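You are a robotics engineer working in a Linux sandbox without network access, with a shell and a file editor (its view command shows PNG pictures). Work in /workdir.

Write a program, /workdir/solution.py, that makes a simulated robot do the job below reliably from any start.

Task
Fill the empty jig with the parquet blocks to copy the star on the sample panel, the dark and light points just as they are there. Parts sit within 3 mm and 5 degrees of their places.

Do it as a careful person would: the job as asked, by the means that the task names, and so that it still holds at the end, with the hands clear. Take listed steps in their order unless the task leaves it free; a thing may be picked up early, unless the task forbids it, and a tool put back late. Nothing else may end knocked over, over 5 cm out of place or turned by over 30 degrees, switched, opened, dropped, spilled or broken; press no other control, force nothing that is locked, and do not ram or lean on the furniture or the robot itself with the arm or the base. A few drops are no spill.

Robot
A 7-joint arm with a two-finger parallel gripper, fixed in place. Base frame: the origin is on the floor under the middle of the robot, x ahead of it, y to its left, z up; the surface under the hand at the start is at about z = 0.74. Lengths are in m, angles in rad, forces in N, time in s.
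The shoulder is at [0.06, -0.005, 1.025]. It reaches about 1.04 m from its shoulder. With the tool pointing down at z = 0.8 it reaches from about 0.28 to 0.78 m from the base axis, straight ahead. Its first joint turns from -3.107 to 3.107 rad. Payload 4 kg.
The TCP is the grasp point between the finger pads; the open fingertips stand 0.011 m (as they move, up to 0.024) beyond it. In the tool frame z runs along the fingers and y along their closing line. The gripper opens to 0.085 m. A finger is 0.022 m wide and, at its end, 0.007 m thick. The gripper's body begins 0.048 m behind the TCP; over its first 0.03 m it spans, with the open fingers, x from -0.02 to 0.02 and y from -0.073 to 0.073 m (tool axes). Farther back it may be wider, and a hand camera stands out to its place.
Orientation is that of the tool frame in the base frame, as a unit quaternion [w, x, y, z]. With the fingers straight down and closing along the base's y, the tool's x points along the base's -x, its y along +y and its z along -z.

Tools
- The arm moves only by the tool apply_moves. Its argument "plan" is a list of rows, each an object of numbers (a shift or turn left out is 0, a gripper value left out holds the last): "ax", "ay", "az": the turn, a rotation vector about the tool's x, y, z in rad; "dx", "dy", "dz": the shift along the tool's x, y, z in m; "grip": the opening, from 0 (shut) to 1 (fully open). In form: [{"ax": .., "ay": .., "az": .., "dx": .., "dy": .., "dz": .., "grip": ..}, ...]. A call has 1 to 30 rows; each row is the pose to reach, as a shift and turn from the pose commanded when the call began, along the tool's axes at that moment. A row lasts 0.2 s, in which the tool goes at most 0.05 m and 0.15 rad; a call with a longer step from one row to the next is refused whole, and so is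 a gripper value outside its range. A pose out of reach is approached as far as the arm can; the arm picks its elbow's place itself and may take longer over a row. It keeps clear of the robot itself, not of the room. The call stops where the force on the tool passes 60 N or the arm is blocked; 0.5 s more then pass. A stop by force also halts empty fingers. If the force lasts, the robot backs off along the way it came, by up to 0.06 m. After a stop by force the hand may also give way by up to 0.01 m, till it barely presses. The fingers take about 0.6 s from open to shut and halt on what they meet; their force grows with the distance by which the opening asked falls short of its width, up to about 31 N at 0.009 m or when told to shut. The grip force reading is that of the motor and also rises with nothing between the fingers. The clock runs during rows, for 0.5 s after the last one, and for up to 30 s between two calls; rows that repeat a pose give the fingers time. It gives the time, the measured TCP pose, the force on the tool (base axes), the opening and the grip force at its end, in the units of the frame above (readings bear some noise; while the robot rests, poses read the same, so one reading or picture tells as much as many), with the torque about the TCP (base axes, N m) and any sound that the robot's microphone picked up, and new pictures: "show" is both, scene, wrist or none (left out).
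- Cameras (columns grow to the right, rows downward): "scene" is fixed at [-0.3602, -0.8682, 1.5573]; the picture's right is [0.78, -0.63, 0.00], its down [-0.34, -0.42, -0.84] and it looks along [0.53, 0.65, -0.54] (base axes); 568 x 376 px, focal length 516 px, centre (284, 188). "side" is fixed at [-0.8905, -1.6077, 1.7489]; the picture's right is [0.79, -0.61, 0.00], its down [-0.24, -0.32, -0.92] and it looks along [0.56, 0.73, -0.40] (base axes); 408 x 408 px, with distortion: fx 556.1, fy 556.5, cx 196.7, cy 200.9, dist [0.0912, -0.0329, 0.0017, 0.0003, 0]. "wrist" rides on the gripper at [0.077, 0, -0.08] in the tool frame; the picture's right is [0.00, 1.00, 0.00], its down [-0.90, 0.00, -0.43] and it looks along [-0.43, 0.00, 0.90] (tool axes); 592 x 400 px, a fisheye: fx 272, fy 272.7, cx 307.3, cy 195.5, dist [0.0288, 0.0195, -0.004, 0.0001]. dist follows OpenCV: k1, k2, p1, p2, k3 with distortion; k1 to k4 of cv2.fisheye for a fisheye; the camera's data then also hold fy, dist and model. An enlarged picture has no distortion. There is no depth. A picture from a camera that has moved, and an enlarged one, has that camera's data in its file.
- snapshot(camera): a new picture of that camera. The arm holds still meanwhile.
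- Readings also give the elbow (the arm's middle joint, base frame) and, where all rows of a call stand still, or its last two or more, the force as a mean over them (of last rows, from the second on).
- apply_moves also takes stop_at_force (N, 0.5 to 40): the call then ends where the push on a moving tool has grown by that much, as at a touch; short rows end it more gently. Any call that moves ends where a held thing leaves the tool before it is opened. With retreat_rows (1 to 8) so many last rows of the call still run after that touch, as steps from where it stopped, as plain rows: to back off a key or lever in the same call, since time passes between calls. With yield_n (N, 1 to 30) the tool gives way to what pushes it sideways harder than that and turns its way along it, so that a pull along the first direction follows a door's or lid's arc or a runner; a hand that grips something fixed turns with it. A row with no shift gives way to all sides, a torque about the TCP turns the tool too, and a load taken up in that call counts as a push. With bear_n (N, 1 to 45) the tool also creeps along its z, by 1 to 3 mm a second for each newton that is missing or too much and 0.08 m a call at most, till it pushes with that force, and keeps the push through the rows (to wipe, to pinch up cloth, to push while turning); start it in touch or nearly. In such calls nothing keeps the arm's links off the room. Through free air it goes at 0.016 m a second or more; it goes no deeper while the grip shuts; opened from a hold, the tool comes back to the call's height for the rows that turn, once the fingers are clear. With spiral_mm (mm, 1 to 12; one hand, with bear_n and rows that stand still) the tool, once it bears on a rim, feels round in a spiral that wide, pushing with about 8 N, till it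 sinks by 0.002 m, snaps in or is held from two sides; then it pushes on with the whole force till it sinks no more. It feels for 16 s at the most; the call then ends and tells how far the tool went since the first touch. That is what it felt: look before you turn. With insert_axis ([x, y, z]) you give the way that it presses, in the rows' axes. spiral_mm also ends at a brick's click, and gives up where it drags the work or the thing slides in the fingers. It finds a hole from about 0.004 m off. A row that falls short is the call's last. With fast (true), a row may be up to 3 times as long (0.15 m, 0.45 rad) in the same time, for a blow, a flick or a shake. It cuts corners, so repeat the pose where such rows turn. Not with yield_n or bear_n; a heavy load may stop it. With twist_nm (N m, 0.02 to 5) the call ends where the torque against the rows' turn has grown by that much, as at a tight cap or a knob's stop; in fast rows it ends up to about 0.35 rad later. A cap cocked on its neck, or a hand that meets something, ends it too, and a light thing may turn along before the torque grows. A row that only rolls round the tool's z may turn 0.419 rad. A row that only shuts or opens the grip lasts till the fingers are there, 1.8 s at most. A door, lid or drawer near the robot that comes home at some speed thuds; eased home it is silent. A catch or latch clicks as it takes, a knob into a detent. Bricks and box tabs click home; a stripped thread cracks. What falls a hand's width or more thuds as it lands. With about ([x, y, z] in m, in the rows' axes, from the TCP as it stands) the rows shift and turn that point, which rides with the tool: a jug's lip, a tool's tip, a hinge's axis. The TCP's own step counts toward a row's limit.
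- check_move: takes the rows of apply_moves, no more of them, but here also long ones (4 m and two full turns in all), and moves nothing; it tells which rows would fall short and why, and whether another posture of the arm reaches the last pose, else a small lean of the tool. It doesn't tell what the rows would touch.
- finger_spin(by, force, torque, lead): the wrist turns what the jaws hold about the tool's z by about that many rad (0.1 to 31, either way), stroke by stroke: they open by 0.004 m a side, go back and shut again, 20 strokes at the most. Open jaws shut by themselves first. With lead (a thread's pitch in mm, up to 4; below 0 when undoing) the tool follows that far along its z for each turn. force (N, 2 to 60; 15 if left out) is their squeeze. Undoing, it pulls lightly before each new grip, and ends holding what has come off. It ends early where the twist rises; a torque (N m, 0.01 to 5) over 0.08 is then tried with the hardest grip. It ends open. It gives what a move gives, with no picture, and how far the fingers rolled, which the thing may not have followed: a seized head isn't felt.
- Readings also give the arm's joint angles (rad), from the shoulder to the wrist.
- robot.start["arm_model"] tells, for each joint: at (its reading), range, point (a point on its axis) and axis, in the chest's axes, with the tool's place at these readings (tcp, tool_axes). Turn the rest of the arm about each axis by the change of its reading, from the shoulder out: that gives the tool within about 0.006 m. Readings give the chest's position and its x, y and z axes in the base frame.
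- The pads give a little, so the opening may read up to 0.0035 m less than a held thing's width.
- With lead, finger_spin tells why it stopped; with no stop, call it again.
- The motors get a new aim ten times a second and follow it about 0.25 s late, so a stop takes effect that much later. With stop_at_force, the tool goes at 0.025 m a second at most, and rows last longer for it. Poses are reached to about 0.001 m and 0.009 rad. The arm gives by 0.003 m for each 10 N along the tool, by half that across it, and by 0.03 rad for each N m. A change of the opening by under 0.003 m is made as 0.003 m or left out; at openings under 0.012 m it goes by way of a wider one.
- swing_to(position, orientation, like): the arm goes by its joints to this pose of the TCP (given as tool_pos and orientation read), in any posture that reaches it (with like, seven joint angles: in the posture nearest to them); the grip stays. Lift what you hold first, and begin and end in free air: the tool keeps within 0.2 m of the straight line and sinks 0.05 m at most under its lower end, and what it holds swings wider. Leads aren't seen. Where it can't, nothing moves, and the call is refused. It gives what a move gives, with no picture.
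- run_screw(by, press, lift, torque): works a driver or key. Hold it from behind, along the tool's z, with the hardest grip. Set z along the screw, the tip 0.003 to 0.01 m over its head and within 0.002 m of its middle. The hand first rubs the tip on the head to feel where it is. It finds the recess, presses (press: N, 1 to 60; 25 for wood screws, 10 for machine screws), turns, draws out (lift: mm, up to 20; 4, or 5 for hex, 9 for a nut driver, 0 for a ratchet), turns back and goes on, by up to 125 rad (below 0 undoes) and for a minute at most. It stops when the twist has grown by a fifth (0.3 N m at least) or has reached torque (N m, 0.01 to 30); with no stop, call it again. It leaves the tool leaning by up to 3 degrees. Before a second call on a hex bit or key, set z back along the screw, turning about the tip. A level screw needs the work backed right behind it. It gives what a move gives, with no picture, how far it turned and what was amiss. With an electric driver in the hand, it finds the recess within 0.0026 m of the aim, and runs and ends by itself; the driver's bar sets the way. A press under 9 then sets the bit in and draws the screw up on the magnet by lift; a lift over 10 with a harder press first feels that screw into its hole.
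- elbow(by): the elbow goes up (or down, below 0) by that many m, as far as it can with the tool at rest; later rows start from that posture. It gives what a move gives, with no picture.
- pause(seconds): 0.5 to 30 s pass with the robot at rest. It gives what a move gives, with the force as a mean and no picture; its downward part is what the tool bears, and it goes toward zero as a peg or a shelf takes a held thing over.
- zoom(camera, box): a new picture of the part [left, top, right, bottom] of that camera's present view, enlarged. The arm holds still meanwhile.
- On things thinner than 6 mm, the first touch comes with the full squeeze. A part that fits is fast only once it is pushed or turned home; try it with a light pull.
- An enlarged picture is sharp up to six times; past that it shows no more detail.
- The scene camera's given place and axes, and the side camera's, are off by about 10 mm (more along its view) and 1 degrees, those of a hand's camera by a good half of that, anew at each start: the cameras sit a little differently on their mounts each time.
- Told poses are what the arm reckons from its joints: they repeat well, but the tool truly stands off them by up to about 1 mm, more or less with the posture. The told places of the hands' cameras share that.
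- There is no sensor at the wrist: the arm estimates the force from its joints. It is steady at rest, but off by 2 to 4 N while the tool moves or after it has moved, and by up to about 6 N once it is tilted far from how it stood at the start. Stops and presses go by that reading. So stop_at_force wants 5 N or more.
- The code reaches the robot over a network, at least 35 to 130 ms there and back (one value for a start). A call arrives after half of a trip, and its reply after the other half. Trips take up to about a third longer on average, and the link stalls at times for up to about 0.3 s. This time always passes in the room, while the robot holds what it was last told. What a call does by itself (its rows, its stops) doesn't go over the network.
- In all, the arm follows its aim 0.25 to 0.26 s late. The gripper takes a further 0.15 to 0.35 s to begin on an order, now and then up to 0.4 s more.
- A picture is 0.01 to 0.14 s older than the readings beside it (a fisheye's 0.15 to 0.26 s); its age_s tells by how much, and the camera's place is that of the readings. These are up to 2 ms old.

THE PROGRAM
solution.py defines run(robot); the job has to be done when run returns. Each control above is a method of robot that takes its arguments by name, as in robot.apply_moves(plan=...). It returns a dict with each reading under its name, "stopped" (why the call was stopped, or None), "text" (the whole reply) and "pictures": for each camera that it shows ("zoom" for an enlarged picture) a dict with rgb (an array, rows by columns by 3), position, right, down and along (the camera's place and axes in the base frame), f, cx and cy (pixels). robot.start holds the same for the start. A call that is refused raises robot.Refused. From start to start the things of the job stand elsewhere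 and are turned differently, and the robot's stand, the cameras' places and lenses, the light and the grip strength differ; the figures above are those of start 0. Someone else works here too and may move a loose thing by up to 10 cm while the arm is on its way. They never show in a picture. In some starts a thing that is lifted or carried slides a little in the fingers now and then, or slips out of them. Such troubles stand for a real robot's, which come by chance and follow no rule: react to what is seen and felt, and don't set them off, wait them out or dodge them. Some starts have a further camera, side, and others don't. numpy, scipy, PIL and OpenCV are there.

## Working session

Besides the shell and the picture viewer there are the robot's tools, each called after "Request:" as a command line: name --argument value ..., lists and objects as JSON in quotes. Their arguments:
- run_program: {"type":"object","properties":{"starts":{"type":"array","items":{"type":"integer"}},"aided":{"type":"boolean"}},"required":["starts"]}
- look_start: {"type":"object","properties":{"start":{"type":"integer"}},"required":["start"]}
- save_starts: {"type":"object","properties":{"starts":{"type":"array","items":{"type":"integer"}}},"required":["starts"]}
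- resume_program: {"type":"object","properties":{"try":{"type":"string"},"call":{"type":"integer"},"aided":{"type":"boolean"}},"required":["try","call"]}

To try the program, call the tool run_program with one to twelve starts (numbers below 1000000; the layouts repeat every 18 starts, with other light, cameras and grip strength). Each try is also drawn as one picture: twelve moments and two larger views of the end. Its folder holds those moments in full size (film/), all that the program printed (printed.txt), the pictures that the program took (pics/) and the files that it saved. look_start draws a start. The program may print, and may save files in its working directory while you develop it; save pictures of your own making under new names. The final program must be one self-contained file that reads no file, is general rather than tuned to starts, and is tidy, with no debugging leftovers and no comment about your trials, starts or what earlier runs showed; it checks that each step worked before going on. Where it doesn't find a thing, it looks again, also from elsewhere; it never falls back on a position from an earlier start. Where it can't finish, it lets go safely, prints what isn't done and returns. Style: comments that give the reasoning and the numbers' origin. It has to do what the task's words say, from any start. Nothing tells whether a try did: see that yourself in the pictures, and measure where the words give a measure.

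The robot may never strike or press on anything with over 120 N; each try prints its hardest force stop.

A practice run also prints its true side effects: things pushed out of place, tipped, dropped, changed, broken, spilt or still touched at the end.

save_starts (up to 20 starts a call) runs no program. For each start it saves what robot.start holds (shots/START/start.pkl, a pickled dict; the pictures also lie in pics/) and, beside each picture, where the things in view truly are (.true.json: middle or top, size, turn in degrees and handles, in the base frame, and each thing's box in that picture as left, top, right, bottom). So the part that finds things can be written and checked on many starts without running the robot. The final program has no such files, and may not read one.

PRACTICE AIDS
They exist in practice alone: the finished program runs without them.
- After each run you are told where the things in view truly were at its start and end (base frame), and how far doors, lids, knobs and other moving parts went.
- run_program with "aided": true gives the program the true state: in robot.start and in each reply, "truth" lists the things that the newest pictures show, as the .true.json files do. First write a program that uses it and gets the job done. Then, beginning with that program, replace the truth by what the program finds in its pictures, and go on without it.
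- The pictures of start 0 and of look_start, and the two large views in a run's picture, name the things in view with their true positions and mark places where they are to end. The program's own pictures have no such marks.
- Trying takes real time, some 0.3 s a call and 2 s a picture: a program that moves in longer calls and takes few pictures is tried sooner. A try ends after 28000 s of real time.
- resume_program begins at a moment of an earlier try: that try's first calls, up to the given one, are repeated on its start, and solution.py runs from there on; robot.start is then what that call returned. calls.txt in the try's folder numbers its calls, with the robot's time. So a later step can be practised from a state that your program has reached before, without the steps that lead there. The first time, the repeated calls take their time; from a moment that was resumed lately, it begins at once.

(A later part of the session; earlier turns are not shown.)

```bash
cd /workdir && cat src/70_job.py
```

```text
# ---------------------------------------------------------------- the job

# The parts leave 1.2 mm between them if the outer ones touch the frame and the diamonds'
# middles lie 48.6 mm from the centre; no part is then over 1.2 mm from its place.
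LAYOUT = star_places(0.0486, INNER)
TOLERANCE = np.array([0.003, np.radians(5)])  # as the task gives it
TOUCH = 6.0  # N: the least push that the force reading tells from its own errors


def fit_block(view, block, axes, spread, screens=()):
    """Fits a block to a picture, with the spread given along other axes than its own."""
    frame = Pose(block.pose.p, axes)
    inner = frame.inverse() @ block.pose
    edges = block.shape.edges_facing if block.pose.tilt > 0.5 else block.shape.edges_seen

    def edges_of(eye, pixel):
        return [(inner(a), inner(b)) for a, b in edges(inner.inverse()(eye), pixel)]

    frame, quality = fit_edges(view, edges_of, frame, spread, screens)
    return Block(block.kind, frame @ inner), quality


def solids_of(blocks):
    return [block.solid for block in blocks]


class Slot:
    """A place in the jig. Poses are in the jig's frame; `laid` is the block's, once it is in."""

    def __init__(self, kind, place, aim):
        self.kind, self.shape, self.is_point = kind, SHAPES[kind], kind in POINTS
        self.place, self.aim = (pose.at_height(LAID_Z - FRAME_Z) for pose in (place, aim))
        self.laid, self.seen_from, self.proud, self.corrections = None, None, False, 0
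        # Toward the battens that an outer part lies against.
        self.outward = np.zeros(3) if self.is_point else np.sign(aim.p.round(3)) * (1, 1, 0)

    def take_in(self, pose):
        self.laid, self.proud = Pose.flat(*pose.p[:2], self.place.p[2], pose.yaw), False

    def twist(self, pose):
        return wrap(self.place.yaw - pose.yaw, self.shape.period)

    def error(self, pose):
        """How far a block at that pose is from the place, as a share of the tolerance."""
        return (np.abs([np.hypot(*(pose.p - self.place.p)[:2]), self.twist(pose)]) / TOLERANCE).max()

    def gaps_to(self, others, pose):
        """The gap to the nearest of the other slots' blocks, all round a block at that pose."""
        return gaps(pose(self.shape.rim)[:, None], 0, [(other.shape.prism, other.laid or other.aim) for other in others])


class Job:
    def __init__(self, robot):
        self.robot, self.arm = robot, Arm(robot)
        self.room = Room(self.arm)
        self.slots, self.loose = [], []
        self.doubtful = []  # what was last seen beyond the number of blocks that there are
        self.held = None  # the block in the hand, with its pose in the tool's frame
        self.squeeze = 0.0  # the opening asked of the fingers to hold it
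        self.misses = []  # stances of grasps that went wrong
        self.last_seen = None  # where a block went missing
        self.hunts = 0  # looks for it since then
        self.due = []  # slots whose blocks may have moved since they were measured
        self.inspections = 0  # looks at all laid blocks since one was last touched
        self.steps = self.troubles = 0

    # ------------------------------------------------------------ moving and looking

    def laid_blocks(self, jig=None, but=None):
        return [Block(slot.kind, (jig or self.room.jig) @ slot.laid)
                for slot in self.slots if slot.laid and slot is not but]

    def others(self, block):
        return [other for other in self.loose + self.doubtful + self.laid_blocks() if other is not block]

    def disturb(self, slots):
        self.due, self.inspections = self.due + slots, 0

    def lose(self, point):
        """Notes that a block was last at that point; it may have hit others since."""
        self.last_seen, self.hunts = point, 0
        self.disturb(self.slots)

    def check_hold(self):
        """Empty fingers go on to the opening asked, 12 mm under the block's width."""
        if self.held and self.arm.width < self.squeeze + 0.005:
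            block, self.held = self.held, None
            self.lose(self.arm.lately(block.middle))
            raise Trouble(f"a {block.kind} block slipped out of the fingers")

    def move(self, *stances, **options):
        """A move that is to touch nothing and to keep what is held."""
        done = self.arm.move(*stances, **options)
        self.check_hold()
        if not done:
            raise Trouble(f"a move was stopped: {self.arm.stopped}")

    def way_to(self, goal, width):
        high = solids_of(block for block in self.loose if not block.on_bench)
        return self.room.route(self.arm.stance, goal, width, self.held, high)

    def go(self, goal, width=None):
        """Travels to the goal; the fingers narrow on the way, and widen only there."""
        arm = self.arm
        arm.tidy_posture()
        narrow = width if width and width < arm.width else None
        way = self.way_to(goal, narrow or arm.width)
        if way is None:
            raise Trouble("no free way for the hand")
        self.move(*way, width=narrow, settle=2)
        if width and width > arm.width + 0.002:
            arm.grip(width)

    def face(self, target, distance, yaw):
        """Goes to a free stance that shows the target, as near the yaw as can be."""
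        stances = self.arm.viewpoints(target, distance, yaw)
        free = self.room.clearance(stances, FULL_OPEN, [self.room.cover]) > 2 * TRAVEL_GAP
        if not free.any():
            raise Trouble("no stance from which to look")
        self.go(stances[free][0], FULL_OPEN)

    def look_at(self, target, distance, yaw, points=None):
        self.face(target, distance, yaw)
        return self.arm.look(points)

    # ------------------------------------------------------------ the survey

    def find_jig(self):
        """The jig's rough pose, from the first pictures or else from looks to either side."""
        arm = self.arm
        views = arm.look(), View(self.robot.start["pictures"]["scene"])
        found = [find_jig(view, arm.pose.p, 0.5) for view in views]
        for angle in (0.0, 0.5, -0.5, 1.0):
            if max(score for score, _ in found) > 0.15:
                break
            target = (arm.shoulder + 0.45 * heading(angle)) * (1, 1, 0) + UP * BENCH_Z
            found.append(find_jig(self.look_at(target, 0.42, angle), target, 0.4))
        score, jig = max(found, key=lambda match: match[0])
        if score < 0.1:
            raise Trouble("the jig was not found")
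        return jig

    def survey(self, turn_by):
        """Measures the camera, the jig, the bench and the easel, and reads the sample."""
        arm = self.arm
        self.room = room = Room(arm)
        jig = self.find_jig()
        bearing = arm.bearing(jig.p)
        yaws = sorted(bearing + wrap(jig.yaw + turn_by + k * np.pi / 2 - bearing) for k in range(4))
        views = [self.look_at(jig.p, 0.38, yaw) for yaw in (yaws if arm.joints[6] < 0 else yaws[::-1])]
        rough = [find_jig(view, jig.p, 0.05)[1] or jig for view in views]
        rough = [Pose.flat(*pose.p, jig.yaw + wrap(pose.yaw - jig.yaw, np.pi / 2)) for pose in rough]
        # The spread covers the search's steps and the lens's told place, worst along its view.
        arm.mount, jig = calibrate(views, rough, (0.006, 0.006, 0.025, 0.02, 0.02, 0.07))
        floor = np.mean([view.colour_at(jig(JIG_BOX.top * 0.5 - UP * 0.01)) for view in views], 0)
        arm.balance *= floor.mean() / floor  # the jig's floor is a neutral grey
        for view in views:
            view.rgb *= floor.mean() / floor

        easel, points = self.read_sample(views, jig)
        # The star is copied as one sees it who faces the sample: its top is the jig's far side.
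        jig = min((jig @ quarter for quarter in QUARTERS), key=lambda pose: abs(wrap(pose.yaw - easel.yaw)))
        room.furnish(jig, find_bench(views, jig))
        room.add_easel(easel)

        # Views from the sides fix the camera's roll, and near ones its distance from the fingers.
        views += self.bench_views(turn_by)
        views += [self.look_at(jig.p, 0.19, jig.yaw + side * np.pi / 2)
                  for side in ((1, -1) if arm.joints[6] > 0 else (-1, 1))]
        arm.mount, room.jig = calibrate(views, [jig] * len(views), (0.006, 0.006, 0.004, 0.01, 0.01, 0.025),
                                        [room.easel])
        kinds = [kind for kind, _ in PATTERN[:8]] + points
        self.slots = [Slot(kind, place, aim) for kind, (_, place), (_, aim) in zip(kinds, PATTERN, LAYOUT)]
        self.update(self.detect(views, Grid(jig.p, 0.6, 0.0025, jig.yaw)))

    def read_sample(self, views, jig):
        """The easel's pose and the kinds of its star's points."""
        arm = self.arm
        for angle in (None, 0.0, -0.8, 0.8):
            if angle is not None:
                yaw = arm.bearing(jig.p) + angle
                views = [self.look_at(jig.p + 0.12 * heading(yaw), 0.42, yaw + np.pi / 2)]
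            easel, quality = max((find_easel(view, jig.p) for view in views), key=lambda fit: fit[1])
            if quality < 0.85:
                continue
            # From over the jig, the star is in plain view beside the fingers.
            yaws = easel.yaw + np.array([1, -1]) * np.pi / 2
            for yaw in sorted(yaws, key=lambda yaw: abs(wrap(yaw - arm.stance[3]))):
                view = self.look_at((jig.p + easel.p) / 2, 0.41, yaw)
                panel, quality = fit_edges(view, star_edges, easel @ PANEL,
                                           (0.006, 0.006, 0.006, 0.04, 0.02, 0.04), spacing=0.003)
                points = read_points(view, panel)
                if quality > 0.85 and points:
                    return easel, points
        raise Trouble("the sample could not be read")

    def bench_views(self, turn_by):
        """Pictures of the bench on either side of the jig."""
        jig = self.room.jig
        sides = (1, -1) if jig.inverse()(self.arm.pose.p)[1] > 0 else (-1, 1)
        return [self.look_at(jig((x, side * 0.29, 0)), 0.33, jig.yaw + way * side * np.pi / 2 + turn_by)
                for side in sides for x, way in ((-0.04, 1), (0.14, -1))]

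    # ------------------------------------------------------------ keeping track of the blocks

    def detect(self, views, grid):
        """The blocks that the views show lying flat on the bench."""
        room = self.room
        jig = [(JIG_BOX, room.jig)]
        things = jig + [room.easel] + solids_of(block for block in self.loose if not block.on_bench)

        def plausible(block):
            return (room.inset(block.middle) > 0 and gaps(block.middle[None], 0, things) > 0.008
                    and gaps(block.pose(block.shape.prism.top - UP * 0.01), 0, jig) > -0.003)

        return find_blocks(views, grid, [room.easel], plausible)

    def update(self, found):
        """Lists blocks just seen in place of those that they overlap. One too many of a kind
        is either mistaken or has been moved there, and is only kept clear of."""
        self.doubtful = []
        for new in found:
            under = [old for old in self.loose if old.on_bench and np.linalg.norm(old.middle - new.middle) < 0.032]
            if new.kind in [old.kind for old in under] + self.missing():
                self.loose = [new] + [old for old in self.loose if old not in under]
            elif not under:
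                self.doubtful.append(new)

    def missing(self):
        """The kinds of which fewer blocks are known than the star needs."""
        known = Counter(block.kind for block in self.loose + self.laid_blocks())
        return list(Counter(slot.kind for slot in self.slots) - known)

    def hunt(self):
        """One more look for missing blocks: where one was last, all over the bench, or in the jig."""
        jig, stage = self.room.jig, self.hunts % 3
        turn_by = wrap(0.7 * self.steps, np.pi / 2)  # never twice from the same side
        self.hunts += 1
        if stage == 1:
            views = self.bench_views(turn_by) + [self.look_at(jig((-0.1, 0, 0)), 0.33, jig.yaw + turn_by)]
            self.update(self.detect(views, Grid(jig.p, 0.6, 0.0025, jig.yaw)))
        elif stage == 2:
            self.look_round(jig.p, turn_by)
        elif self.last_seen is not None:
            self.look_round(self.last_seen, turn_by)

    def look_round(self, point, turn_by):
        """Looks from three sides for missing blocks near a point, however they have come to lie."""
        arm, jig, near = self.arm, self.room.jig, np.r_[point[:2], FRAME_Z]
        yaw, way = arm.stance[3] + turn_by, -np.sign(arm.joints[6])
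        views = [self.look_at(near, 0.26, yaw + way * angle) for angle in (0, 1.6, 3.1)]
        self.update(self.detect(views, Grid(near, 0.16, 0.002)))
        for kind in self.missing():
            known = solids_of(self.loose + self.laid_blocks()) + self.room.low[1:] + [(JIG_FLOOR, jig)]
            block, merit = find_stray(views, kind, near, 0.12, known)
            # A block on edge has a small outline, which fits by chance more easily.
            if merit < (0.72 if block.on_edge else 0.62):
                continue
            block = self.measure_stray(self.look_at(block.middle, 0.2, arm.stance[3], block.corners), block)
            if block:
                self.loose.append(block)
                self.adopt(block, 2)

    def adopt(self, block, within):
        """Counts a block as laid if it lies flat within so many tolerances of an empty place for it."""
        pose = self.room.jig.inverse() @ block.pose
        for slot in self.slots:
            if (slot.kind == block.kind and not slot.laid and slot.corrections < 4 and slot.error(pose) < within
                    and block.corners[:, 2].max() < LAID_Z + 0.004):
                self.loose.remove(block)
                slot.take_in(pose)
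                self.disturb([slot])
                return True
        return False

    def measure_stray(self, view, block):
        """A block that may lie aslant, as a near picture has it, or None."""
        screens = solids_of(self.others(block)) + self.room.low[1:]
        seen, quality = fit_block(view, block, np.eye(3), (0.004, 0.004, 0.003, 0.15, 0.15, 0.08), screens)
        if seen.pose.tilt < 0.15:  # one picture tells a slight tilt badly, and mostly there is none
            tops = THICKNESS + np.array([BENCH_Z, FLOOR_Z, FRAME_Z, LAID_Z])
            level = Pose.flat(*seen.pose.p[:2], tops[np.abs(tops - seen.pose.p[2]).argmin()], seen.pose.yaw)
            flat, fit = fit_block(view, Block(block.kind, level), np.eye(3), (0.003, 0.003, 0, 0, 0, 0.05), screens)
            if fit > quality - 0.05:
                seen, quality = flat, fit
        return seen if quality > 0.7 else None

    def look_again(self, block):
        """Brings the list up to date round a block; gives it as it lies now, or None."""
        if block.on_bench:
            found = self.detect([self.arm.look()], Grid(block.pose.p, 0.16, 0.002))
        else:
            found = list(filter(None, [self.measure_stray(self.arm.look(block.corners), block)]))
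< truncated lines 294-439 >
...d, block.pose.shifted(sunk * view.tool.R[:, 2]))
            seen, quality = fit_block(view, guess, view.tool.R, (slide, 0.0008, slide, 0.01, pitch, 0.015), screens)
            if quality > 0.8:
                if np.linalg.norm(block.pose.step_to(seen.pose)[3:5]) < 0.025:  # within the fit's own scatter
                    level = Block(block.kind, Pose(seen.pose.p, block.pose.R))
                    seen = fit_block(view, level, view.tool.R, (0.001, 0.0005, 0.002, 0, 0, 0.01), screens)[0]
                self.held = Block(block.kind, view.tool.inverse() @ seen.pose)
                return True
        return False

    def measure_jig(self, view):
        """The jig as a picture has it. This takes out the error of the arm's readings at that stance."""
        blocks = self.laid_blocks() + self.loose
        if self.held:
            blocks.append(Block(self.held.kind, view.tool @ self.held.pose))
        screens = solids_of(block for block in blocks if np.linalg.norm(block.pose.p - self.room.jig.p) < 0.2)
        jig, quality = fit_edges(view, jig_edges, self.room.jig, (0.002, 0.002, 0.0005, 0.002, 0.002, 0.004),
                                 screens, 0.002)
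        if quality < 0.5:
            raise Trouble("the jig's frame could not be made out")
        return jig

    def best_fit(self, slot):
        """Where a block is to go: an outer one against the frame, a diamond midway between its neighbours."""
        if not slot.is_point:
            return slot.aim
        others = [other for other in self.slots if other is not slot]

        def pinches(x):
            gap = slot.gaps_to(others, slot.aim @ Pose.flat(x[0], x[1], 0, x[2]))
            return np.r_[(0.002 - gap).clip(0), 0.3 * x * (1, 1, 0.03)] * 1e3

        x = least_squares(pinches, np.zeros(3), x_scale=(1e-3, 1e-3, 0.03)).x
        return slot.aim @ Pose.flat(x[0], x[1], 0, x[2])

    def holding_at(self, place, above=0.0):
        """The stance that has the held block so far above a place."""
        return self.arm.stance_for(place.shifted(UP * above) @ self.held.pose.inverse())

    def height_to_let_go(self, place):
        """How far above its place the block is when the fingers just clear the frame or the other blocks."""
        balls = finger_balls(self.arm.width)
        lowest = (pose_of(self.holding_at(place))(balls[:, :3])[:, 2] - balls[:, 3]).min()
        level = place.p[2] - (0 if self.held.kind in POINTS else LAID_Z - FRAME_Z)
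        return max(0.0, level + 0.0012 - lowest)

    def insert(self, slot, aim):
        """One try at lowering the held block into its place. True if it went in, False if it met
        something and was drawn out again, None if it sits too badly in the hand."""
        arm = self.arm
        entry = aim.shifted(-0.0015 * slot.outward)  # outer parts come in wide of the frame
        # Turned askew, the block's edges cannot be mistaken for those of the pattern below.
        hover = self.holding_at(self.room.jig @ entry, THICKNESS + 0.013)
        askew = hover + np.outer((0.35, -0.35), (0, 0, 0, 1, 0, 0))
        self.go(askew[self.room.clearance(askew, arm.width, []).argmax()])
        if not self.measure_held() or self.held.pose.tilt > 0.12:
            return None
        self.move(self.holding_at(self.room.jig @ entry, THICKNESS + 0.013), settle=1)
        jig = self.measure_jig(arm.look())
        height, middle = self.height_to_let_go(jig @ entry), self.held.middle
        if height > 0.014:
            return None
        over = self.holding_at(jig @ entry, THICKNESS + 0.002)
        self.move(over, step=0.01, settle=1)
        arm.settle(over, middle, 0.0003 if slot.is_point else 0.0006)
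        lag = (arm.stance - over) * (1, 1, 0, 1, 0, 0)
        down = self.holding_at(jig @ entry, max(height, 0.001)) + lag
        arm.move(down, step=0.004, settle=1, stop_at_force=TOUCH)
        self.check_hold()
        went_in = arm.pose.p[2] < down[2] + 0.003
        if went_in and slot.is_point:
            # A tip that catches on a neighbour tilts the block in the fingers with little force.
            went_in = (self.measure_held(solids_of(self.laid_blocks(jig)))
                       and (arm.pose @ self.held.pose)(slot.shape.prism.foot)[:, 2].max() < (jig @ aim).p[2] - 0.005)
        elif went_in:
            # Half a millimetre too far makes sure of touching the frame and the floor.
            home = self.holding_at(jig @ aim.shifted(0.0005 * slot.outward), max(height, 0.001))
            self.move(home + lag, settle=1)
            if slot.kind == "triangle":
                arm.settle(home, middle, 0.0003, wall=jig.R @ slot.outward)
            if height < 0.001:
                self.move(raised(arm.stance, -0.0015))
        self.disturb([slot] if went_in else self.slots)
        if not went_in:
            self.move(raised(over, 0.011), step=0.01)
            return False
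        slot.take_in(jig.inverse() @ self.release().pose)
        slot.corrections = 0
        self.rise()
        return True

    def lay(self, slot):
        """Lays the held block in the slot; if that does not work, it is still held."""
        for _ in range(3):
            angles = self.placings(slot, self.held.pose)
            if not angles or self.insert(slot, self.best_fit(slot) @ Pose.flat(0, 0, 0, angles[0])) is not False:
                return

    def fetch(self, blocks, slots):
        """Takes one of the blocks, and lays it if the grasp suits a slot."""
        choice = self.choose(blocks, slots)
        if not choice:
            block = blocks[self.troubles % len(blocks)]
            self.face(block.middle, 0.22, self.arm.stance[3])
            block = self.look_again(block)
            if block and not self.choose([block], slots) and not self.adopt(block, 5):
                self.rake(block)
            return
        choice = self.approach(*choice[:2], slots)
        if choice:
            block, grasp, slot = choice
            self.take(block, grasp)
            if slot:
                self.lay(slot)

    # ------------------------------------------------------------ checking and correcting

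    def inspect(self, slots):
        """Measures the blocks in these slots; a second look at all of them is from the other side."""
        arm, jig, again = self.arm, self.room.jig, self.inspections > 0
        yaw = jig.yaw + np.pi / 2 * round((arm.stance[3] - jig.yaw) / (np.pi / 2)) + np.pi * again
        whole = self.look_at(jig.p, 0.27, yaw, jig(JIG_BOX.top * 1.05))
        jig = self.measure_jig(whole)
        eye, frame = jig.inverse()(whole.pose.p), lightness(whole.colour_at(jig(JIG_BOX.top * 0.93)))
        self.due, self.inspections = [], self.inspections + (slots is self.slots)
        for slot in [slot for slot in self.slots if slot.laid and slot in slots]:
            block = Block(slot.kind, jig @ slot.laid)
            block.pose, quality = trace_top(arm.look(block.corners), block)
            # Neighbours outline an empty place as well; its floor is grey and darker than maple.
            pale = lightness(whole.colour_at(block.pose(slot.shape.prism.top * 0.4))) > frame
            if quality < 0.4 or kind_by_colour(whole, block) != slot.kind or (slot.kind == "light" and not pale):
                slot.laid = None
                self.lose(block.middle)
                raise Trouble(f"a {slot.kind} block is not in its place")
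            before = slot.laid
            slot.take_in(jig.inverse() @ block.pose)
            if again:
                # A top that stands too high seems to move against the camera.
                base, shift = (slot.seen_from - eye)[:2], slot.laid.p - before.p
                slot.height = eye[2] * (shift[:2] @ base) / max(base @ base, 0.06 ** 2)
                slot.proud = slot.height > 0.003
                slot.laid = slot.laid.shifted(-shift / 2)
            slot.seen_from = eye

    def worst_laid(self):
        """A laid block that is near the tolerance, stands proud or narrows an empty place too much."""
        laid = [slot for slot in self.slots if slot.laid and slot.corrections < 5]
        for slot in laid:
            if slot.error(slot.laid) > 0.7 or slot.proud:
                return slot
        for hole in self.slots:
            others = [other for other in self.slots if other is not hole]
            if laid and not hole.laid and hole.gaps_to(others, self.best_fit(hole)).min() < 0.0002:
                nearest = min(laid, key=lambda slot: hole.gaps_to([slot], hole.aim).min())
                if hole.gaps_to([nearest], hole.aim).min() < 0.0004:
                    return nearest
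        return None

    def correct(self, slot):
        """Slides a laid block home. One that is turned is taken out again if the fingers find room."""
        slot.corrections += 1
        jig, laid, shift = self.room.jig, slot.laid, self.best_fit(slot).p - slot.laid.p
        block, slot.laid = Block(slot.kind, jig @ laid), None
        stuck = slot.corrections > 3 and (slot.proud or slot.error(laid) > 0.9)
        if stuck or (abs(slot.twist(laid)) > 0.05 and self.best_grasp(block, [], False)):
            self.loose.append(block)
            return
        slot.laid = laid
        # The arm gives by about half a millimetre before the block starts to slide.
        shift *= 1 + 0.0005 / max(np.linalg.norm(shift), 0.001)
        self.drag(block.pose(np.r_[slot.shape.rim[:, :2].mean(0), 0]), jig.R @ shift, slot.twist(laid), 0.0015)
        slot.laid = laid.shifted(0.7 * shift)

    def rake(self, block):
        """Slides a block that cannot be grasped as it lies to the most open spot that it can reach."""
        corners, room = block.corners, self.room
        ways = np.array([heading(k * np.pi / 8 + self.steps) for k in range(16)])
        shifts = ways[:, None] * np.arange(0, 0.031, 0.003)[:, None]
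        outline = np.vstack([block.shape.rim[:, :2], block.shape.prism.outline])
        points = block.pose(np.c_[outline, np.full(len(outline), 0.005 - THICKNESS)]) + shifts[:, :, None]
        things = room.tall + room.low[1:] + solids_of(self.others(block))
        space = np.minimum(gaps(points[..., None, :], 0, things), room.inset(points))
        reached = np.logical_and.accumulate(space.min(2) > min(space[0, 0].min(), 0) - 0.001, axis=1)
        merit = np.where(reached, space.clip(0, 0.015).mean(2), -1)[:, 2:]
        self.troubles += 1
        top = corners[corners[:, 2] > corners[:, 2].max() - 0.004].mean(0)
        self.drag(top, shifts[:, 2:].reshape(-1, 3)[merit.argmax()], 0.0, 0.003)
        self.loose.remove(block)
        self.lose(block.middle)

    def drag(self, point, shift, twist, depth):
        """Presses the shut fingertips so deep on a point of a block's top and draws them along."""
        arm = self.arm
        self.disturb(self.slots)
        tip = Pose(point + UP * fingertip(0))
        stances = np.array([arm.stance_for(tip @ Pose(R=turn(UP * (arm.stance[3] + angle)) @ FINGERS_DOWN))
                            for angle in sorted(np.arange(-7, 8) * 0.4, key=abs)])
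        stroke = np.r_[shift, twist, 0, 0]
        free = np.minimum(*(self.room.clearance(at, 0.0, []) for at in (stances, stances + stroke))) > TRAVEL_GAP
        if not free.any():
            raise Trouble("a block can be neither grasped nor pushed")
        stance = stances[free][0]
        self.go(raised(stance, LIFT), 0.001)
        self.move(raised(stance, 0.02), step=0.015)
        arm.move(raised(stance, -depth), step=0.004, settle=1, stop_at_force=2 * TOUCH)
        arm.move(arm.stance + stroke, step=0.003, settle=1, stop_at_force=2 * TOUCH)
        self.rise()

    # ------------------------------------------------------------ the whole

    def step(self):
        """Does the next thing that is due. False once nothing is."""
        at_hand = {block.kind for block in self.loose}
        empty = [slot for slot in self.slots if not slot.laid and slot.kind in at_hand]
        # The outer parts go first: the frame steadies them, and they steady the points.
        slots = [slot for slot in empty if not slot.is_point] or empty
        strays = [block for block in self.loose if not block.on_bench]
        if not self.slots:
            self.survey(0.3 * self.troubles)
        elif self.held:
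            self.park()
        elif self.missing() and self.hunts < 6:
            self.hunt()
        elif strays:
            self.fetch(strays, slots)
        elif any(slot.laid for slot in self.due):
            self.inspect(self.due)
        elif worst := self.worst_laid():
            self.correct(worst)
        elif slots:
            self.fetch([block for block in self.loose if any(slot.kind == block.kind for slot in slots)], slots)
        elif self.inspections < 2:
            self.inspect(self.slots)
        else:
            return False
        return True

    def draw_back(self):
        """Rises straight up clear of the blocks, without pulling on anything that the fingers caught."""
        stance = self.arm.stance
        if stance[2] < LAID_Z + 0.06:
            self.arm.move(at_height(stance, LAID_Z + 0.065), step=0.005, stop_at_force=3 * TOUCH)

    def work(self):
        """Steps on till all is done. What goes wrong is left by rising, and the next step looks anew."""
        while self.steps < 300:  # 35 steps do when nothing goes wrong
            self.steps += 1
            try:
                self.check_hold()
                if not self.step():
                    return
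            except Trouble as trouble:
                self.troubles += 1
                if self.troubles > 40:
                    raise
                print(f"Setback: {trouble}.")
                self.draw_back()

    def leave(self):
        """Sets down what is still held, if need be on whatever lies below, and draws the hand back."""
        with contextlib.suppress(Trouble):
            if self.held:
                self.park()
        with contextlib.suppress(Trouble):
            if self.held:
                self.arm.move(at_height(self.arm.stance, BENCH_Z + THICKNESS), step=0.005, stop_at_force=TOUCH)
                self.release()
        with contextlib.suppress(Trouble):
            self.draw_back()

    def faults(self):
        """What is not done, in words."""
        if not self.slots:
            return ["no block is laid"]
        faults = [f"a {slot.kind} block is " + ("off its place" if slot.laid else "not laid")
                  for slot in self.slots if not slot.laid or slot.proud or slot.error(slot.laid) > 1]
        return faults or ["the last check was not made"] * (self.inspections < 2)


def run(robot):
    job = Job(robot)
    try:
        job.work()
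    except Trouble as trouble:
        print(f"Giving up: {trouble}.")
    job.leave()
    faults = job.faults()
    print("Not done: " + "; ".join(faults) + "." if faults else "Done: all sixteen blocks lie in their places.")
```

```bash
cd /workdir && sed -n 290,442p src/70_job.py
```

```text
        if block.on_bench:
            found = self.detect([self.arm.look()], Grid(block.pose.p, 0.16, 0.002))
        else:
            found = list(filter(None, [self.measure_stray(self.arm.look(block.corners), block)]))
        self.loose.remove(block)
        self.update(sorted(found, key=lambda seen: np.linalg.norm(seen.middle - block.middle)))
        for seen in self.loose:
            if seen.kind == block.kind and np.linalg.norm(seen.middle - block.middle) < 0.02:
                return seen
        self.lose(block.middle)
        return None

    # ------------------------------------------------------------ taking a block

    def placings(self, slot, in_hand):
        """The turns of the slot's aim in which the hand can lay a block so held, best first."""
        options = []
        for angle in np.arange(0, 6, slot.shape.period):
            stance = self.arm.stance_for(self.room.jig @ slot.aim @ Pose.flat(0, 0, 0, angle) @ in_hand.inverse())
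            if self.room.clearance([stance, raised(stance, 0.04)], FULL_OPEN, []).min() > TRAVEL_GAP:
                # From outside, the camera has the nearest batten of the frame right below it.
                options.append((-heading(stance[3]) @ self.room.jig.R @ slot.aim.p, angle))
        return [angle for _, angle in sorted(options)]

    def best_grasp(self, block, slots, upright):
        """A free grasp that has not failed before and, if it is upright, a slot that it suits."""
        slots = sorted((slot for slot in slots if slot.kind == block.kind),
                       key=lambda slot: np.linalg.norm(self.room.jig(slot.aim.p) - block.pose.p))
        for grasp in free_grasps(self.room, block, upright, self.others(block)):
            if any(np.abs((grasp.stance - miss) * (1, 1, 1, 0.1, 0.1, 0.1)).max() < 0.01 for miss in self.misses):
                continue
            in_hand = pose_of(grasp.stance).inverse() @ block.pose
            slot = next((slot for slot in slots if self.placings(slot, in_hand)), None) if upright else None
            if slot or not upright:
                return block, grasp, slot
        return None

    def choose(self, blocks, slots):
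        """The next block, grasp and slot: one to lay, one to fetch, else one that is in the way."""
        blocks = sorted(blocks, key=lambda block: np.linalg.norm(block.pose.p - self.arm.pose.p))
        crowding = [other for block in blocks if block.on_bench for other in self.loose
                    if 0 < np.linalg.norm(other.pose.p - block.pose.p) < 0.11]
        choices = (self.best_grasp(block, slots, upright)
                   for group, upright in ((blocks, True), (blocks, False), (crowding, False)) for block in group)
        return next(filter(None, choices), None)

    def approach(self, block, grasp, slots):
        """Brings the open hand over the block. Gives the choice anew if a picture from there confirms it."""
        self.misses.append(grasp.stance)  # unless the hand gets there
        self.go(raised(grasp.stance, LIFT), grasp.opening)
        self.misses.pop()
        block = self.look_again(block)
        choice = block and (grasp.upright and self.best_grasp(block, slots, True)
                            or self.best_grasp(block, slots, False))
        if choice:
            way = raised(choice[1].stance, LIFT) - self.arm.stance
            if np.linalg.norm(way[:3]) < 0.03 and np.linalg.norm(way[3:]) < 0.45:
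                return choice
        return None

    def take(self, block, grasp):
        """Closes the fingers on the block and lifts it."""
        arm = self.arm
        above, near = raised(grasp.stance, LIFT), raised(grasp.stance, 0.024)
        if abs(grasp.opening - arm.width) > 0.003:
            arm.grip(grasp.opening)
        self.move(above, near, settle=1)
        arm.settle(near, (0, 0, fingertip(grasp.width)), 0.0008)
        self.squeeze = max(0.0, grasp.width - 0.012)
        self.loose.remove(block)
        self.disturb([] if block.on_bench else self.slots)
        if arm.move(grasp.stance, step=0.005, settle=1, stop_at_force=TOUCH + 2 * (not grasp.upright)):
            arm.grip(self.squeeze)
            # A fixed thing in the fingers would show in the first centimetre of the lift.
            if (-0.005 < arm.width - grasp.width < (0.003 if grasp.upright else 0.016)
                    and arm.move(raised(grasp.stance, 0.01), step=0.005, stop_at_force=2 * TOUCH)):
                self.held = Block(block.kind, pose_of(grasp.stance).inverse() @ block.pose)  # the pads centre it
                self.move(above, step=0.02)
                return
            arm.grip(grasp.opening)
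        self.misses.append(grasp.stance)
        self.lose(block.middle)
        raise Trouble(f"the fingers did not get hold of the {block.kind} block")

    def release(self):
        """Lets go. Gives the block as it last was in the hand."""
        arm = self.arm
        self.check_hold()
        block, width, self.held = Block(self.held.kind, arm.pose @ self.held.pose), arm.width, None
        # Opened wide at once, the block would follow one pad; from a hair's gap it drops straight.
        arm.send([arm.aim] * 3, width + 0.002)
        arm.grip(width + 0.009)
        return block

    def rise(self):
        self.move(raised(self.arm.stance, LIFT), step=0.02)

    def resting_places(self):
        """(block, stance) for setting the held block down where the upright hand can take it, best first."""
        arm, room, held = self.arm, self.room, self.held
        spots = Grid(room.jig.p, 0.45, 0.02, room.jig.yaw).at(BENCH_Z + 0.011).reshape(-1, 3)
        things = solids_of(self.loose + self.doubtful) + [(JIG_BOX, room.jig)]
        space = np.min([gaps(spots[:, None], 0, things), gaps(spots[:, None] + UP * [[0], [0.1]], 0.06, room.tall),
                        room.inset(spots)], 0)
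        radius = np.linalg.norm((spots - arm.shoulder)[:, :2], axis=1)
        cost = np.linalg.norm(spots - arm.pose.p, axis=1) + 8 * (0.075 - space).clip(0)
        cost[(space < 0.052) | (radius < 0.32) | (radius > 0.66)] = np.inf
        # A block held by its faces is stood on one edge, 0.7 rad from flat at most. That is past the
        # tipping point of each kind (0.83 for a triangle on its long side), so it then falls flat.
        leans = itertools.product((1, -1), (0.6, 0.7)) if held.on_edge else [(1, 0.0)]
        rests = [levelled(arm.pose.R @ held.pose.R, side, tilt) for side, tilt in leans]
        for spot in spots[np.argsort(cost)[:np.isfinite(cost).sum()]]:
            for angle, rest in itertools.product(sorted(np.arange(-7, 8) * 0.4, key=abs), rests):
                block = Block(held.kind, Pose(R=turn(UP * angle) @ rest))
                block.pose.p += np.r_[(spot - block.middle)[:2], BENCH_Z - block.corners[:, 2].min()]
                stance = raised(arm.stance_for(block.pose @ held.pose.inverse()), 0.001)
                if (room.clearance(stance, arm.width + 0.012, things + [slab(BENCH_Z - 0.004)])[0] > 0.005
                        and room.clearance(raised(stance, LIFT), arm.width, [room.cover], held)[0] > 0.008):
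                    yield block, stance

    def park(self):
        """Sets the held block down on the bench."""
        arm = self.arm
        for block, stance in itertools.islice(self.resting_places(), 60):
            if self.way_to(raised(stance, LIFT), arm.width):
                break
        else:
            raise Trouble("no free spot on the bench")
        self.go(raised(stance, LIFT))
        self.move(raised(stance, 0.018))
        arm.move(stance, step=0.005, settle=1, stop_at_force=TOUCH + 2)
        self.release()
        if block.pose.tilt > 0.5:  # it leans on one finger, which is drawn out from under it
            self.troubles += 1
            self.lose(block.middle)
            self.move(stance - np.r_[0.04 * arm.pose.R[:, 2], 0, 0, 0], step=0.01)
        else:
            self.loose.append(block)
        self.rise()

    # ------------------------------------------------------------ laying it

    def measure_held(self, screens=()):
        """Measures anew how the block sits in the hand. False if it cannot be made out."""
        view = self.arm.look(self.arm.pose(self.held.corners))
        block = Block(self.held.kind, view.tool @ self.held.pose)
        # Between the pads it can slide and pitch, but hardly move otherwise. A wide search
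        # may settle on the wrong edges, so it comes last.
        for sunk, slide, pitch in ((0, 0.003, 0.05), (0.005, 0.005, 0.08), (0, 0.008, 0.15), (0, 0.012, 0.35)):
            guess = Block(block.kind, block.pose.shifted(sunk * view.tool.R[:, 2]))
            seen, quality = fit_block(view, guess, view.tool.R, (slide, 0.0008, slide, 0.01, pitch, 0.015), screens)
            if quality > 0.8:
                if np.linalg.norm(block.pose.step_to(seen.pose)[3:5]) < 0.025:  # within the fit's own scatter
```

```bash
cd /workdir && cat src/00_head.py src/20_parts.py src/60_room.py
```

```text
import contextlib
import itertools
from collections import Counter, namedtuple

import cv2
import numpy as np
from scipy.ndimage import gaussian_filter1d, median_filter
from scipy.optimize import least_squares
from scipy.sparse.csgraph import dijkstra
from scipy.spatial.transform import Rotation


class Trouble(Exception):
    """A step did not work out; the message says which."""


# ---------------------------------------------------------------- the parts and the hand
# Sizes were measured in enlarged hand-camera pictures and with the gripper.

BENCH_Z = 0.740
THICKNESS = 0.022
FLOOR_Z = BENCH_Z + 0.012  # the jig's floor
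FRAME_Z = BENCH_Z + 0.022  # the top of its frame
LAID_Z = FLOOR_Z + THICKNESS  # the top of a block in the jig
INNER, OUTER = 0.08917, 0.10377  # half widths of the frame
SIDE = 0.052  # side of the pattern's squares and diamonds
SQUARE, DIAMOND, TRIANGLE = 0.0512, 0.0360, 0.0358  # widths across; a triangle's is its height
EIGHTH = np.pi / 4


class Shape:
    """A kind of block. Its frame lies in the top face, midway between the fingers that hold it."""

    def __init__(self, outline, period, grips, spare_grips=()):
        self.period = period  # the least turn after which it looks the same
        # A grip is (closing direction, width, centre). Spare ones serve only to fetch a block.
        self.grips, self.spare_grips = list(grips), list(spare_grips)
        corners = []
        for before, at, after in zip(np.roll(outline, 1, 0), outline, np.roll(outline, -1, 0)):
            ways = np.array([(end - at) / np.linalg.norm(end - at) for end in (before, after)])
            if ways[0] @ ways[1] < 0.5:
                corners.append(at)
                continue
            # A sharp corner is rounded off. Its last 17 mm, 14 mm across, can be pinched.
            corners += list(at + 0.0013 * ways)
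            inward = ways.sum(0) / np.linalg.norm(ways.sum(0))
            self.spare_grips.append((np.arctan2(inward[0], -inward[1]), 0.014, at + 0.006 * inward))
        self.prism = Prism(corners, -THICKNESS, 0.0)
        self.radius = np.linalg.norm(corners, axis=1).max()
        # Its edges are rounded too, and so show in pictures 0.2 mm inside each face.
        sides = self.prism.normals[:-2, :2]
        before = np.roll(sides, 1, 0)
        mitres = (sides + before) / (1 + (sides * before).sum(1, keepdims=True))
        shown = Prism(self.prism.outline - 0.0002 * mitres, 0.0002 - THICKNESS, -0.0002)
        self.edges_seen, self.edges_facing = shown.edges_seen, shown.edges_facing
        # Two points on each wall, at half height.
        ends = self.prism.corners[self.prism.edges[:2 * len(self.prism.walls):2, :2]] - UP * THICKNESS / 2
        self.rim = np.vstack([np.linspace(a, b, 6)[1::3] for a, b in ends])


def make_shapes():
    long, short = DIAMOND / 2 / np.sin(EIGHTH / 2), DIAMOND / 2 / np.cos(EIGHTH / 2)
    half, middle = TRIANGLE / 2, (0.0, 0.0)
    diamond = Shape(np.array([[long, 0], [0, short], [-long, 0], [0, -short]]), np.pi,
                    [(1.5 * EIGHTH, DIAMOND, middle), (2.5 * EIGHTH, DIAMOND, middle)])
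    square = Shape(rectangle(-SQUARE / 2, SQUARE / 2, -SQUARE / 2, SQUARE / 2), np.pi / 2,
                   [(0.0, SQUARE, middle), (np.pi / 2, SQUARE, middle)],
                   [(k * np.pi / 2, SQUARE, 0.016 * heading((k + 1) * np.pi / 2)[:2]) for k in range(4)])
    # A triangle has no parallel sides: it is held between its long side and its square
    # corner, or at a pinch between a short side and the sharp corner facing it.
    triangle = Shape(np.array([[half, -TRIANGLE], [half, TRIANGLE], [-half, 0]]), 2 * np.pi,
                     [(0.0, TRIANGLE - 0.0003, middle)],
                     [(side * EIGHTH, 0.0495, (0.002, side * (half - 0.0025))) for side in (1, -1)])
    return {"square": square, "triangle": triangle, "dark": diamond, "light": diamond}


SHAPES = make_shapes()
POINTS = ("dark", "light")  # the diamonds, which make the star's points

# The jig, in a frame on the middle of its rim's top.
JIG_BOX = Prism(rectangle(-OUTER, OUTER, -OUTER, OUTER), BENCH_Z - FRAME_Z, 0.0)
JIG_FLOOR = Prism(rectangle(-INNER, INNER, -INNER, INNER), BENCH_Z - FRAME_Z, FLOOR_Z - FRAME_Z)
JIG_BATTEN = Prism(rectangle(INNER, OUTER, -OUTER, OUTER), BENCH_Z - FRAME_Z, 0.0)
JIG_BRACKET = Prism(rectangle(OUTER, OUTER + 0.023, -0.012, 0.012), BENCH_Z - FRAME_Z, BENCH_Z - FRAME_Z + 0.006)
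QUARTERS = [Pose.flat(0, 0, 0, k * np.pi / 2) for k in range(4)]


def star_places(size, wall):
    """(kind, pose) of the sixteen parts, with the diamonds' middles `size` from the centre."""
    places = [("square", Pose.flat(wall - SQUARE / 2, wall - SQUARE / 2, 0, 0)),
              ("triangle", Pose.flat(wall - TRIANGLE / 2, 0, 0, 0))]
    places += [("dark", Pose.flat(*size * heading(yaw), yaw)) for yaw in (EIGHTH / 2, 3 * EIGHTH / 2)]
    return [(kind, quarter @ pose) for kind, pose in places for quarter in QUARTERS]


PATTERN = star_places(SIDE * np.cos(EIGHTH / 2), SIDE * (1 + np.sqrt(0.5)) - 0.0004)

# The sample, in a frame on the bench under its star with x away from the viewer: the panel
# leans at 60 degrees, and a wedge (side outline drawn across its width) encloses it all.
PANEL = Pose((0, 0, 0.104), turn((0, -np.pi / 3, 0)))
EASEL = Prism([(-0.072, 0), (0.128, 0), (0.098, 0.215), (0.072, 0.230), (-0.072, 0.006)], -0.106, 0.106)
EASEL_FRAME = Pose(R=turn((np.pi / 2, 0, 0)))

FULL_OPEN = 0.085


def fingertip(width):
    """How far the fingertips stand beyond the TCP: they swing on 57.5 mm links."""
    return np.sqrt(0.0575 ** 2 - (width / 2 - 0.0055) ** 2) - 0.0335


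def finger_balls(width):
    """Balls (x, y, z, radius in the tool frame) that fill the two fingers."""
    tip, balls = fingertip(width), []
    for side in (-1, 1):
        balls += [(x, side * (width / 2 + y), tip - 0.002, 0.002)
                  for x in (-0.009, -0.003, 0.003, 0.009) for y in (0.002, 0.005)]
        balls += [(x, side * (width / 2 + 0.007), tip - back, 0.007)
                  for x in (-0.004, 0.004) for back in (0.012, 0.022, 0.032)]
    return np.array(balls)


def body_balls(width):
    """Balls that fill the linkages, the gripper, the wrist and what is mounted on them."""
    tip, balls = fingertip(width), []
    for side in (-1, 1):
        balls += [(0, side * (width / 2 + 0.014), tip - 0.050, 0.020)]
        balls += [(0, side * (width / 4 + 0.034), tip - back, 0.022) for back in (0.07, 0.09)]
    balls += [(0, 0, -0.085, 0.040), (0, 0, -0.12, 0.046), (0, 0, -0.16, 0.046), (0, 0, -0.21, 0.046),
              (0, 0, -0.26, 0.050), (0, 0, -0.31, 0.060)]
    balls += [(0.084, 0, -0.095, 0.027), (-0.048, 0, -0.095, 0.028), (-0.048, 0, -0.125, 0.028)]
    balls += [(0.062, y, -0.152, 0.027) for y in (-0.025, 0, 0.025)]
    return np.array(balls)


def hand_screens(width):
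    """Boxes (tool frame) round what the hand camera sees of the hand."""
    tip, boxes = fingertip(width), [Prism(rectangle(-0.03, 0.03, -0.05, 0.05), -0.12, -0.045)]
    for side in (-1, 1):
        for half, near, far, end in ((0.0125, -0.001, 0.016, tip + 0.0015), (0.021, -0.004, 0.04, tip - 0.034)):
            y = sorted((side * (width / 2 + near), side * (width / 2 + far)))
            boxes.append(Prism(rectangle(-half, half, *y), -0.07, end))
    return boxes


# ---------------------------------------------------------------- keeping clear

LIFT = 0.05  # from a grasp up to the travelling height: a held block then clears laid ones by 16 mm
TRAVEL_GAP = 0.010  # kept round the hand on its ways


def slab(top):
    return Prism(rectangle(-3, 3, -3, 3), -1.0, top), Pose()


def gaps(points, radii, solids):
    """For each row of balls, the least gap to the solids, which are (prism, pose)."""
    least = np.ones(points.shape[:-1])
    for prism, pose in solids:
        least = np.minimum(least, prism.distance((points - pose.p) @ pose.R))
    return (least - radii).min(-1)


class Room:
    """What stands round the work, and ways for the arm between it."""

    def __init__(self, arm):
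        self.arm = arm
        base = Prism([0.06 * heading(k * EIGHTH)[:2] for k in range(8)], -0.3, 0.06)
        self.tall = [(base, Pose(arm.shoulder))]  # the arm's own foot; later walls and easel
        self.low = []  # the jig and the bench
        self.cover = slab(0.98)  # over all that is not listed as tall; the easel is 0.97 high
        self.jig = self.bounds = self.easel = None

    def furnish(self, jig, sides):
        """Takes in the jig and, for each of its sides, the bench's end and the warmth beyond."""
        self.jig, self.bounds = jig, []
        self.low = [slab(BENCH_Z)] + [(part, jig @ quarter) for part in (JIG_BATTEN, JIG_BRACKET) for quarter in QUARTERS]
        for quarter, (reach, warm) in zip(QUARTERS, sides):
            frame = jig @ quarter
            if frame.inverse()(self.arm.shoulder)[0] > reach:  # the open side, where the robot stands
                self.bounds.append(reach)
            elif warm < -0.03:  # a blue bench adjoins; its boxes and tins begin 0.1 m in
                self.bounds.append(reach + 0.08)
                self.tall.append((Prism(rectangle(reach + 0.10, 2, -2, 2), -0.1, 0.04), frame))
            else:  # a wall
                self.bounds.append(reach)
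                self.tall.append((Prism(rectangle(reach - 0.003, 2, -2, 2), -1, 2), frame))

    def add_easel(self, easel):
        self.easel = (EASEL, easel @ EASEL_FRAME)
        self.tall.append(self.easel)
        self.cover = slab(LAID_Z)

    def inset(self, points):
        """How far points lie within the bench's edges."""
        x, y, _ = np.moveaxis(self.jig.inverse()(points), -1, 0)
        return np.min([bound - along for bound, along in zip(self.bounds, (x, y, -x, -y))], 0)

    def clearance(self, stances, width, solids, held=None):
        """The least gap at each stance, or -1 where the joints do not allow it.

        The fingers are known to a millimetre; the rest of the arm gets a reserve on top.
        """
        stances = np.atleast_2d(stances)
        balls = [finger_balls(width), body_balls(width) + (0, 0, 0, 0.004)]
        if held:
            corners = held.corners
            rim = np.vstack([corners, (corners + np.roll(corners, 1, 0)) / 2])
            balls.append(np.c_[rim, np.zeros(len(rim))])
        balls = np.vstack(balls)
        points = stances[:, None, :3] + balls[:, :3] @ stance_axes(stances).transpose(0, 2, 1)
        elbow, wrist, allowed = self.arm.posture(stances)
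        forearm = wrist[:, None] + np.linspace(0.2, 1, 5)[:, None] * (elbow - wrist)[:, None]
        least = np.minimum(gaps(points, balls[:, 3], self.tall + solids),
                           gaps(forearm, np.linspace(0.06, 0.10, 5), self.tall[1:]))
        return np.where(allowed, least, -1.0)

    def route(self, start, goal, width, held, solids):
        """Stances to pass on a free way to the goal, or None: a shortest path among random ones."""
        solids = [self.cover] + solids
        ends = self.clearance([start, goal], width, solids, held)
        needed = min(TRAVEL_GAP, ends[1] - 0.001)

        def free(a, b):
            gap = self.clearance(between(a, b, 0.012, 0.08), width, solids, held)
            if a is start and ends[0] < needed:  # a tight start may be left, if not for a tighter spot
                return (gap >= np.minimum(np.maximum.accumulate(np.r_[ends[0], gap])[:-1] - 0.001, needed)).all()
            return gap.min() >= needed

        if free(start, goal):
            return [goal]
        random = np.random.default_rng(0)
        vias = start + random.uniform(-0.3, 1.3, (900, 6)).clip(0, 1) * (goal - start)
        vias[:150], vias[150:300] = start, goal
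        vias[:, :2] += random.normal(0, 0.09, (900, 2))
        vias[:, 2] += random.exponential(0.05, 900) * (random.random(900) < 0.6)
        usable = self.clearance(vias, width, solids, held) > 1.5 * TRAVEL_GAP
        if held:  # should the block slip, it is to land on the bench
            usable &= self.inset(vias[:, :3]) > 0.05
        nodes = [start, goal] + list(random.permutation(vias[usable])[:250])
        steps = np.array(nodes)[:, None] - np.array(nodes)
        lengths = 0.04 + np.linalg.norm(steps * (1, 1, 3 if held else 1, 0.1, 0.2, 0.2), axis=2)
        checked = set()
        for _ in range(600):
            before = dijkstra(lengths, indices=0, return_predecessors=True)[1]
            path = [1]
            while path[0] > 0:
                path.insert(0, before[path[0]])
            if path[0] < 0:
                break
            for a, b in zip(path, path[1:]):
                if (a, b) not in checked and not free(nodes[a], nodes[b]):
                    lengths[a, b] = np.inf
                    break
                checked.add((a, b))
            else:
                return [nodes[index] for index in path[1:]]
        return None


Grasp = namedtuple("Grasp", "cost stance width opening upright")


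def reach_across(shape, centre, closing):
    """Twice the farthest that a block's outline lies from a grip's centre between the pads."""
    outline = shape.prism.outline
    rim = np.vstack([np.linspace(a, b, 30) for a, b in zip(outline, np.roll(outline, -1, 0))]) - centre
    return 2 * np.abs(rim[np.abs(rim @ (-closing[1], closing[0])) < 0.013] @ closing).max()


def side_holds(block, upright):
    """(cost, fingertips' pose, width, span) of the ways to hold a block by its sides.

    Upright ones hold it by its top few millimetres, ready for the jig. The others lean or sit
    askew and serve to fetch a block that is out of reach or hemmed in.
    """
    shape, steps = block.shape, np.arange(-2, 3) if not upright else np.zeros(1)
    leans = [(pitch, roll, FINGERS_DOWN @ turn((roll, 0, 0)) @ turn((0, pitch, 0)))
             for pitch in (np.arange(-6, 7) * 0.15 if not upright else steps) for roll in steps * 0.1]
    grips = shape.grips if upright else shape.grips + shape.spare_grips
    for (angle, width, centre), side, skew in itertools.product(grips, (0, np.pi), steps * 0.18):
        yawed = turn(UP * (angle - np.pi / 2 + side + skew))
        span = max(width, reach_across(shape, centre, yawed[:2, 1]))
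        for pitch, roll, lean in leans:
            axes = yawed @ lean
            # A diamond is let go with the fingertips above its neighbours, so it is held shallowest.
            depth = 0.0075 if block.kind in POINTS else 0.009
            if not upright:  # no deeper than leaves the lowest finger corner 4 mm above the bench
                depth = min(0.009 + 0.02 * abs(roll),
                            THICKNESS - 0.004 - 0.011 * abs(np.sin(pitch)) - (span / 2 + 0.015) * abs(roll))
            tips = block.pose @ Pose(np.r_[centre + 0.006 * axes[:2, 2], -depth], axes)
            cost = abs(pitch) + 4 * abs(roll) + 2 * abs(skew) + 28 * np.hypot(*centre)
            yield cost, tips, width, span + THICKNESS * abs(roll) / 2


def face_holds(block):
    """The same for holding a block that stands on edge by its two faces."""
    for side, pitch, short in itertools.product((1, -1), np.arange(-3, 4) * 0.2, (0.007, 0.011, 0.002)):
        closing = side * block.pose.R[:, 2]
        across = np.cross(UP, closing) / np.sin(block.pose.tilt)
        axes = np.c_[across, closing, np.cross(across, closing)] @ turn((0, pitch, 0))
        yield abs(pitch) + 60 * abs(short - 0.007), Pose(block.middle - short * axes[:, 2], axes), THICKNESS, THICKNESS + 0.002


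def grasp_options(arm, block, upright):
    """Grasps that the joints allow, best first, each with the gap that it needs round the hand."""
    holds = [] if block.on_edge else list(side_holds(block, upright))
    if block.pose.tilt > 0.7 and not upright:
        holds += face_holds(block)
    if not holds:
        return []
    stances = np.array([arm.stance_for(tips @ Pose(-UP * fingertip(width))) for _, tips, width, _ in holds])
    allowed = arm.posture(stances)[2] & arm.posture(raised(stances, LIFT))[2]
    turns = 0.05 * np.abs(stances[:, 3] - arm.stance[3])
    return sorted(((Grasp(cost + turning + extra, stance, width, min(FULL_OPEN, span + slack), upright), gap)
                   for (cost, _, width, span), stance, turning in itertools.compress(zip(holds, stances, turns), allowed)
                   for extra, slack, gap in ((0, 0.016, 0.004), (0.3, 0.010, 0.0025), (0.9, 0.006, 0.0015))),
                  key=lambda option: option[0].cost)


def free_grasps(room, block, upright, others):
    """The grasps for which the open hand finds room, best first."""
    near = [other.solid for other in others if np.linalg.norm(other.pose.p - block.pose.p) < 0.2]
    for grasp, gap in grasp_options(room.arm, block, upright):
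        way = [raised(grasp.stance, by) for by in (0, 0.006, 0.012, 0.03)]
        if (room.clearance(way, grasp.opening, room.low + near + [block.solid]).min() > gap
                and room.clearance(raised(grasp.stance, LIFT), grasp.opening, [room.cover])[0] > 0.004):
            yield grasp
```

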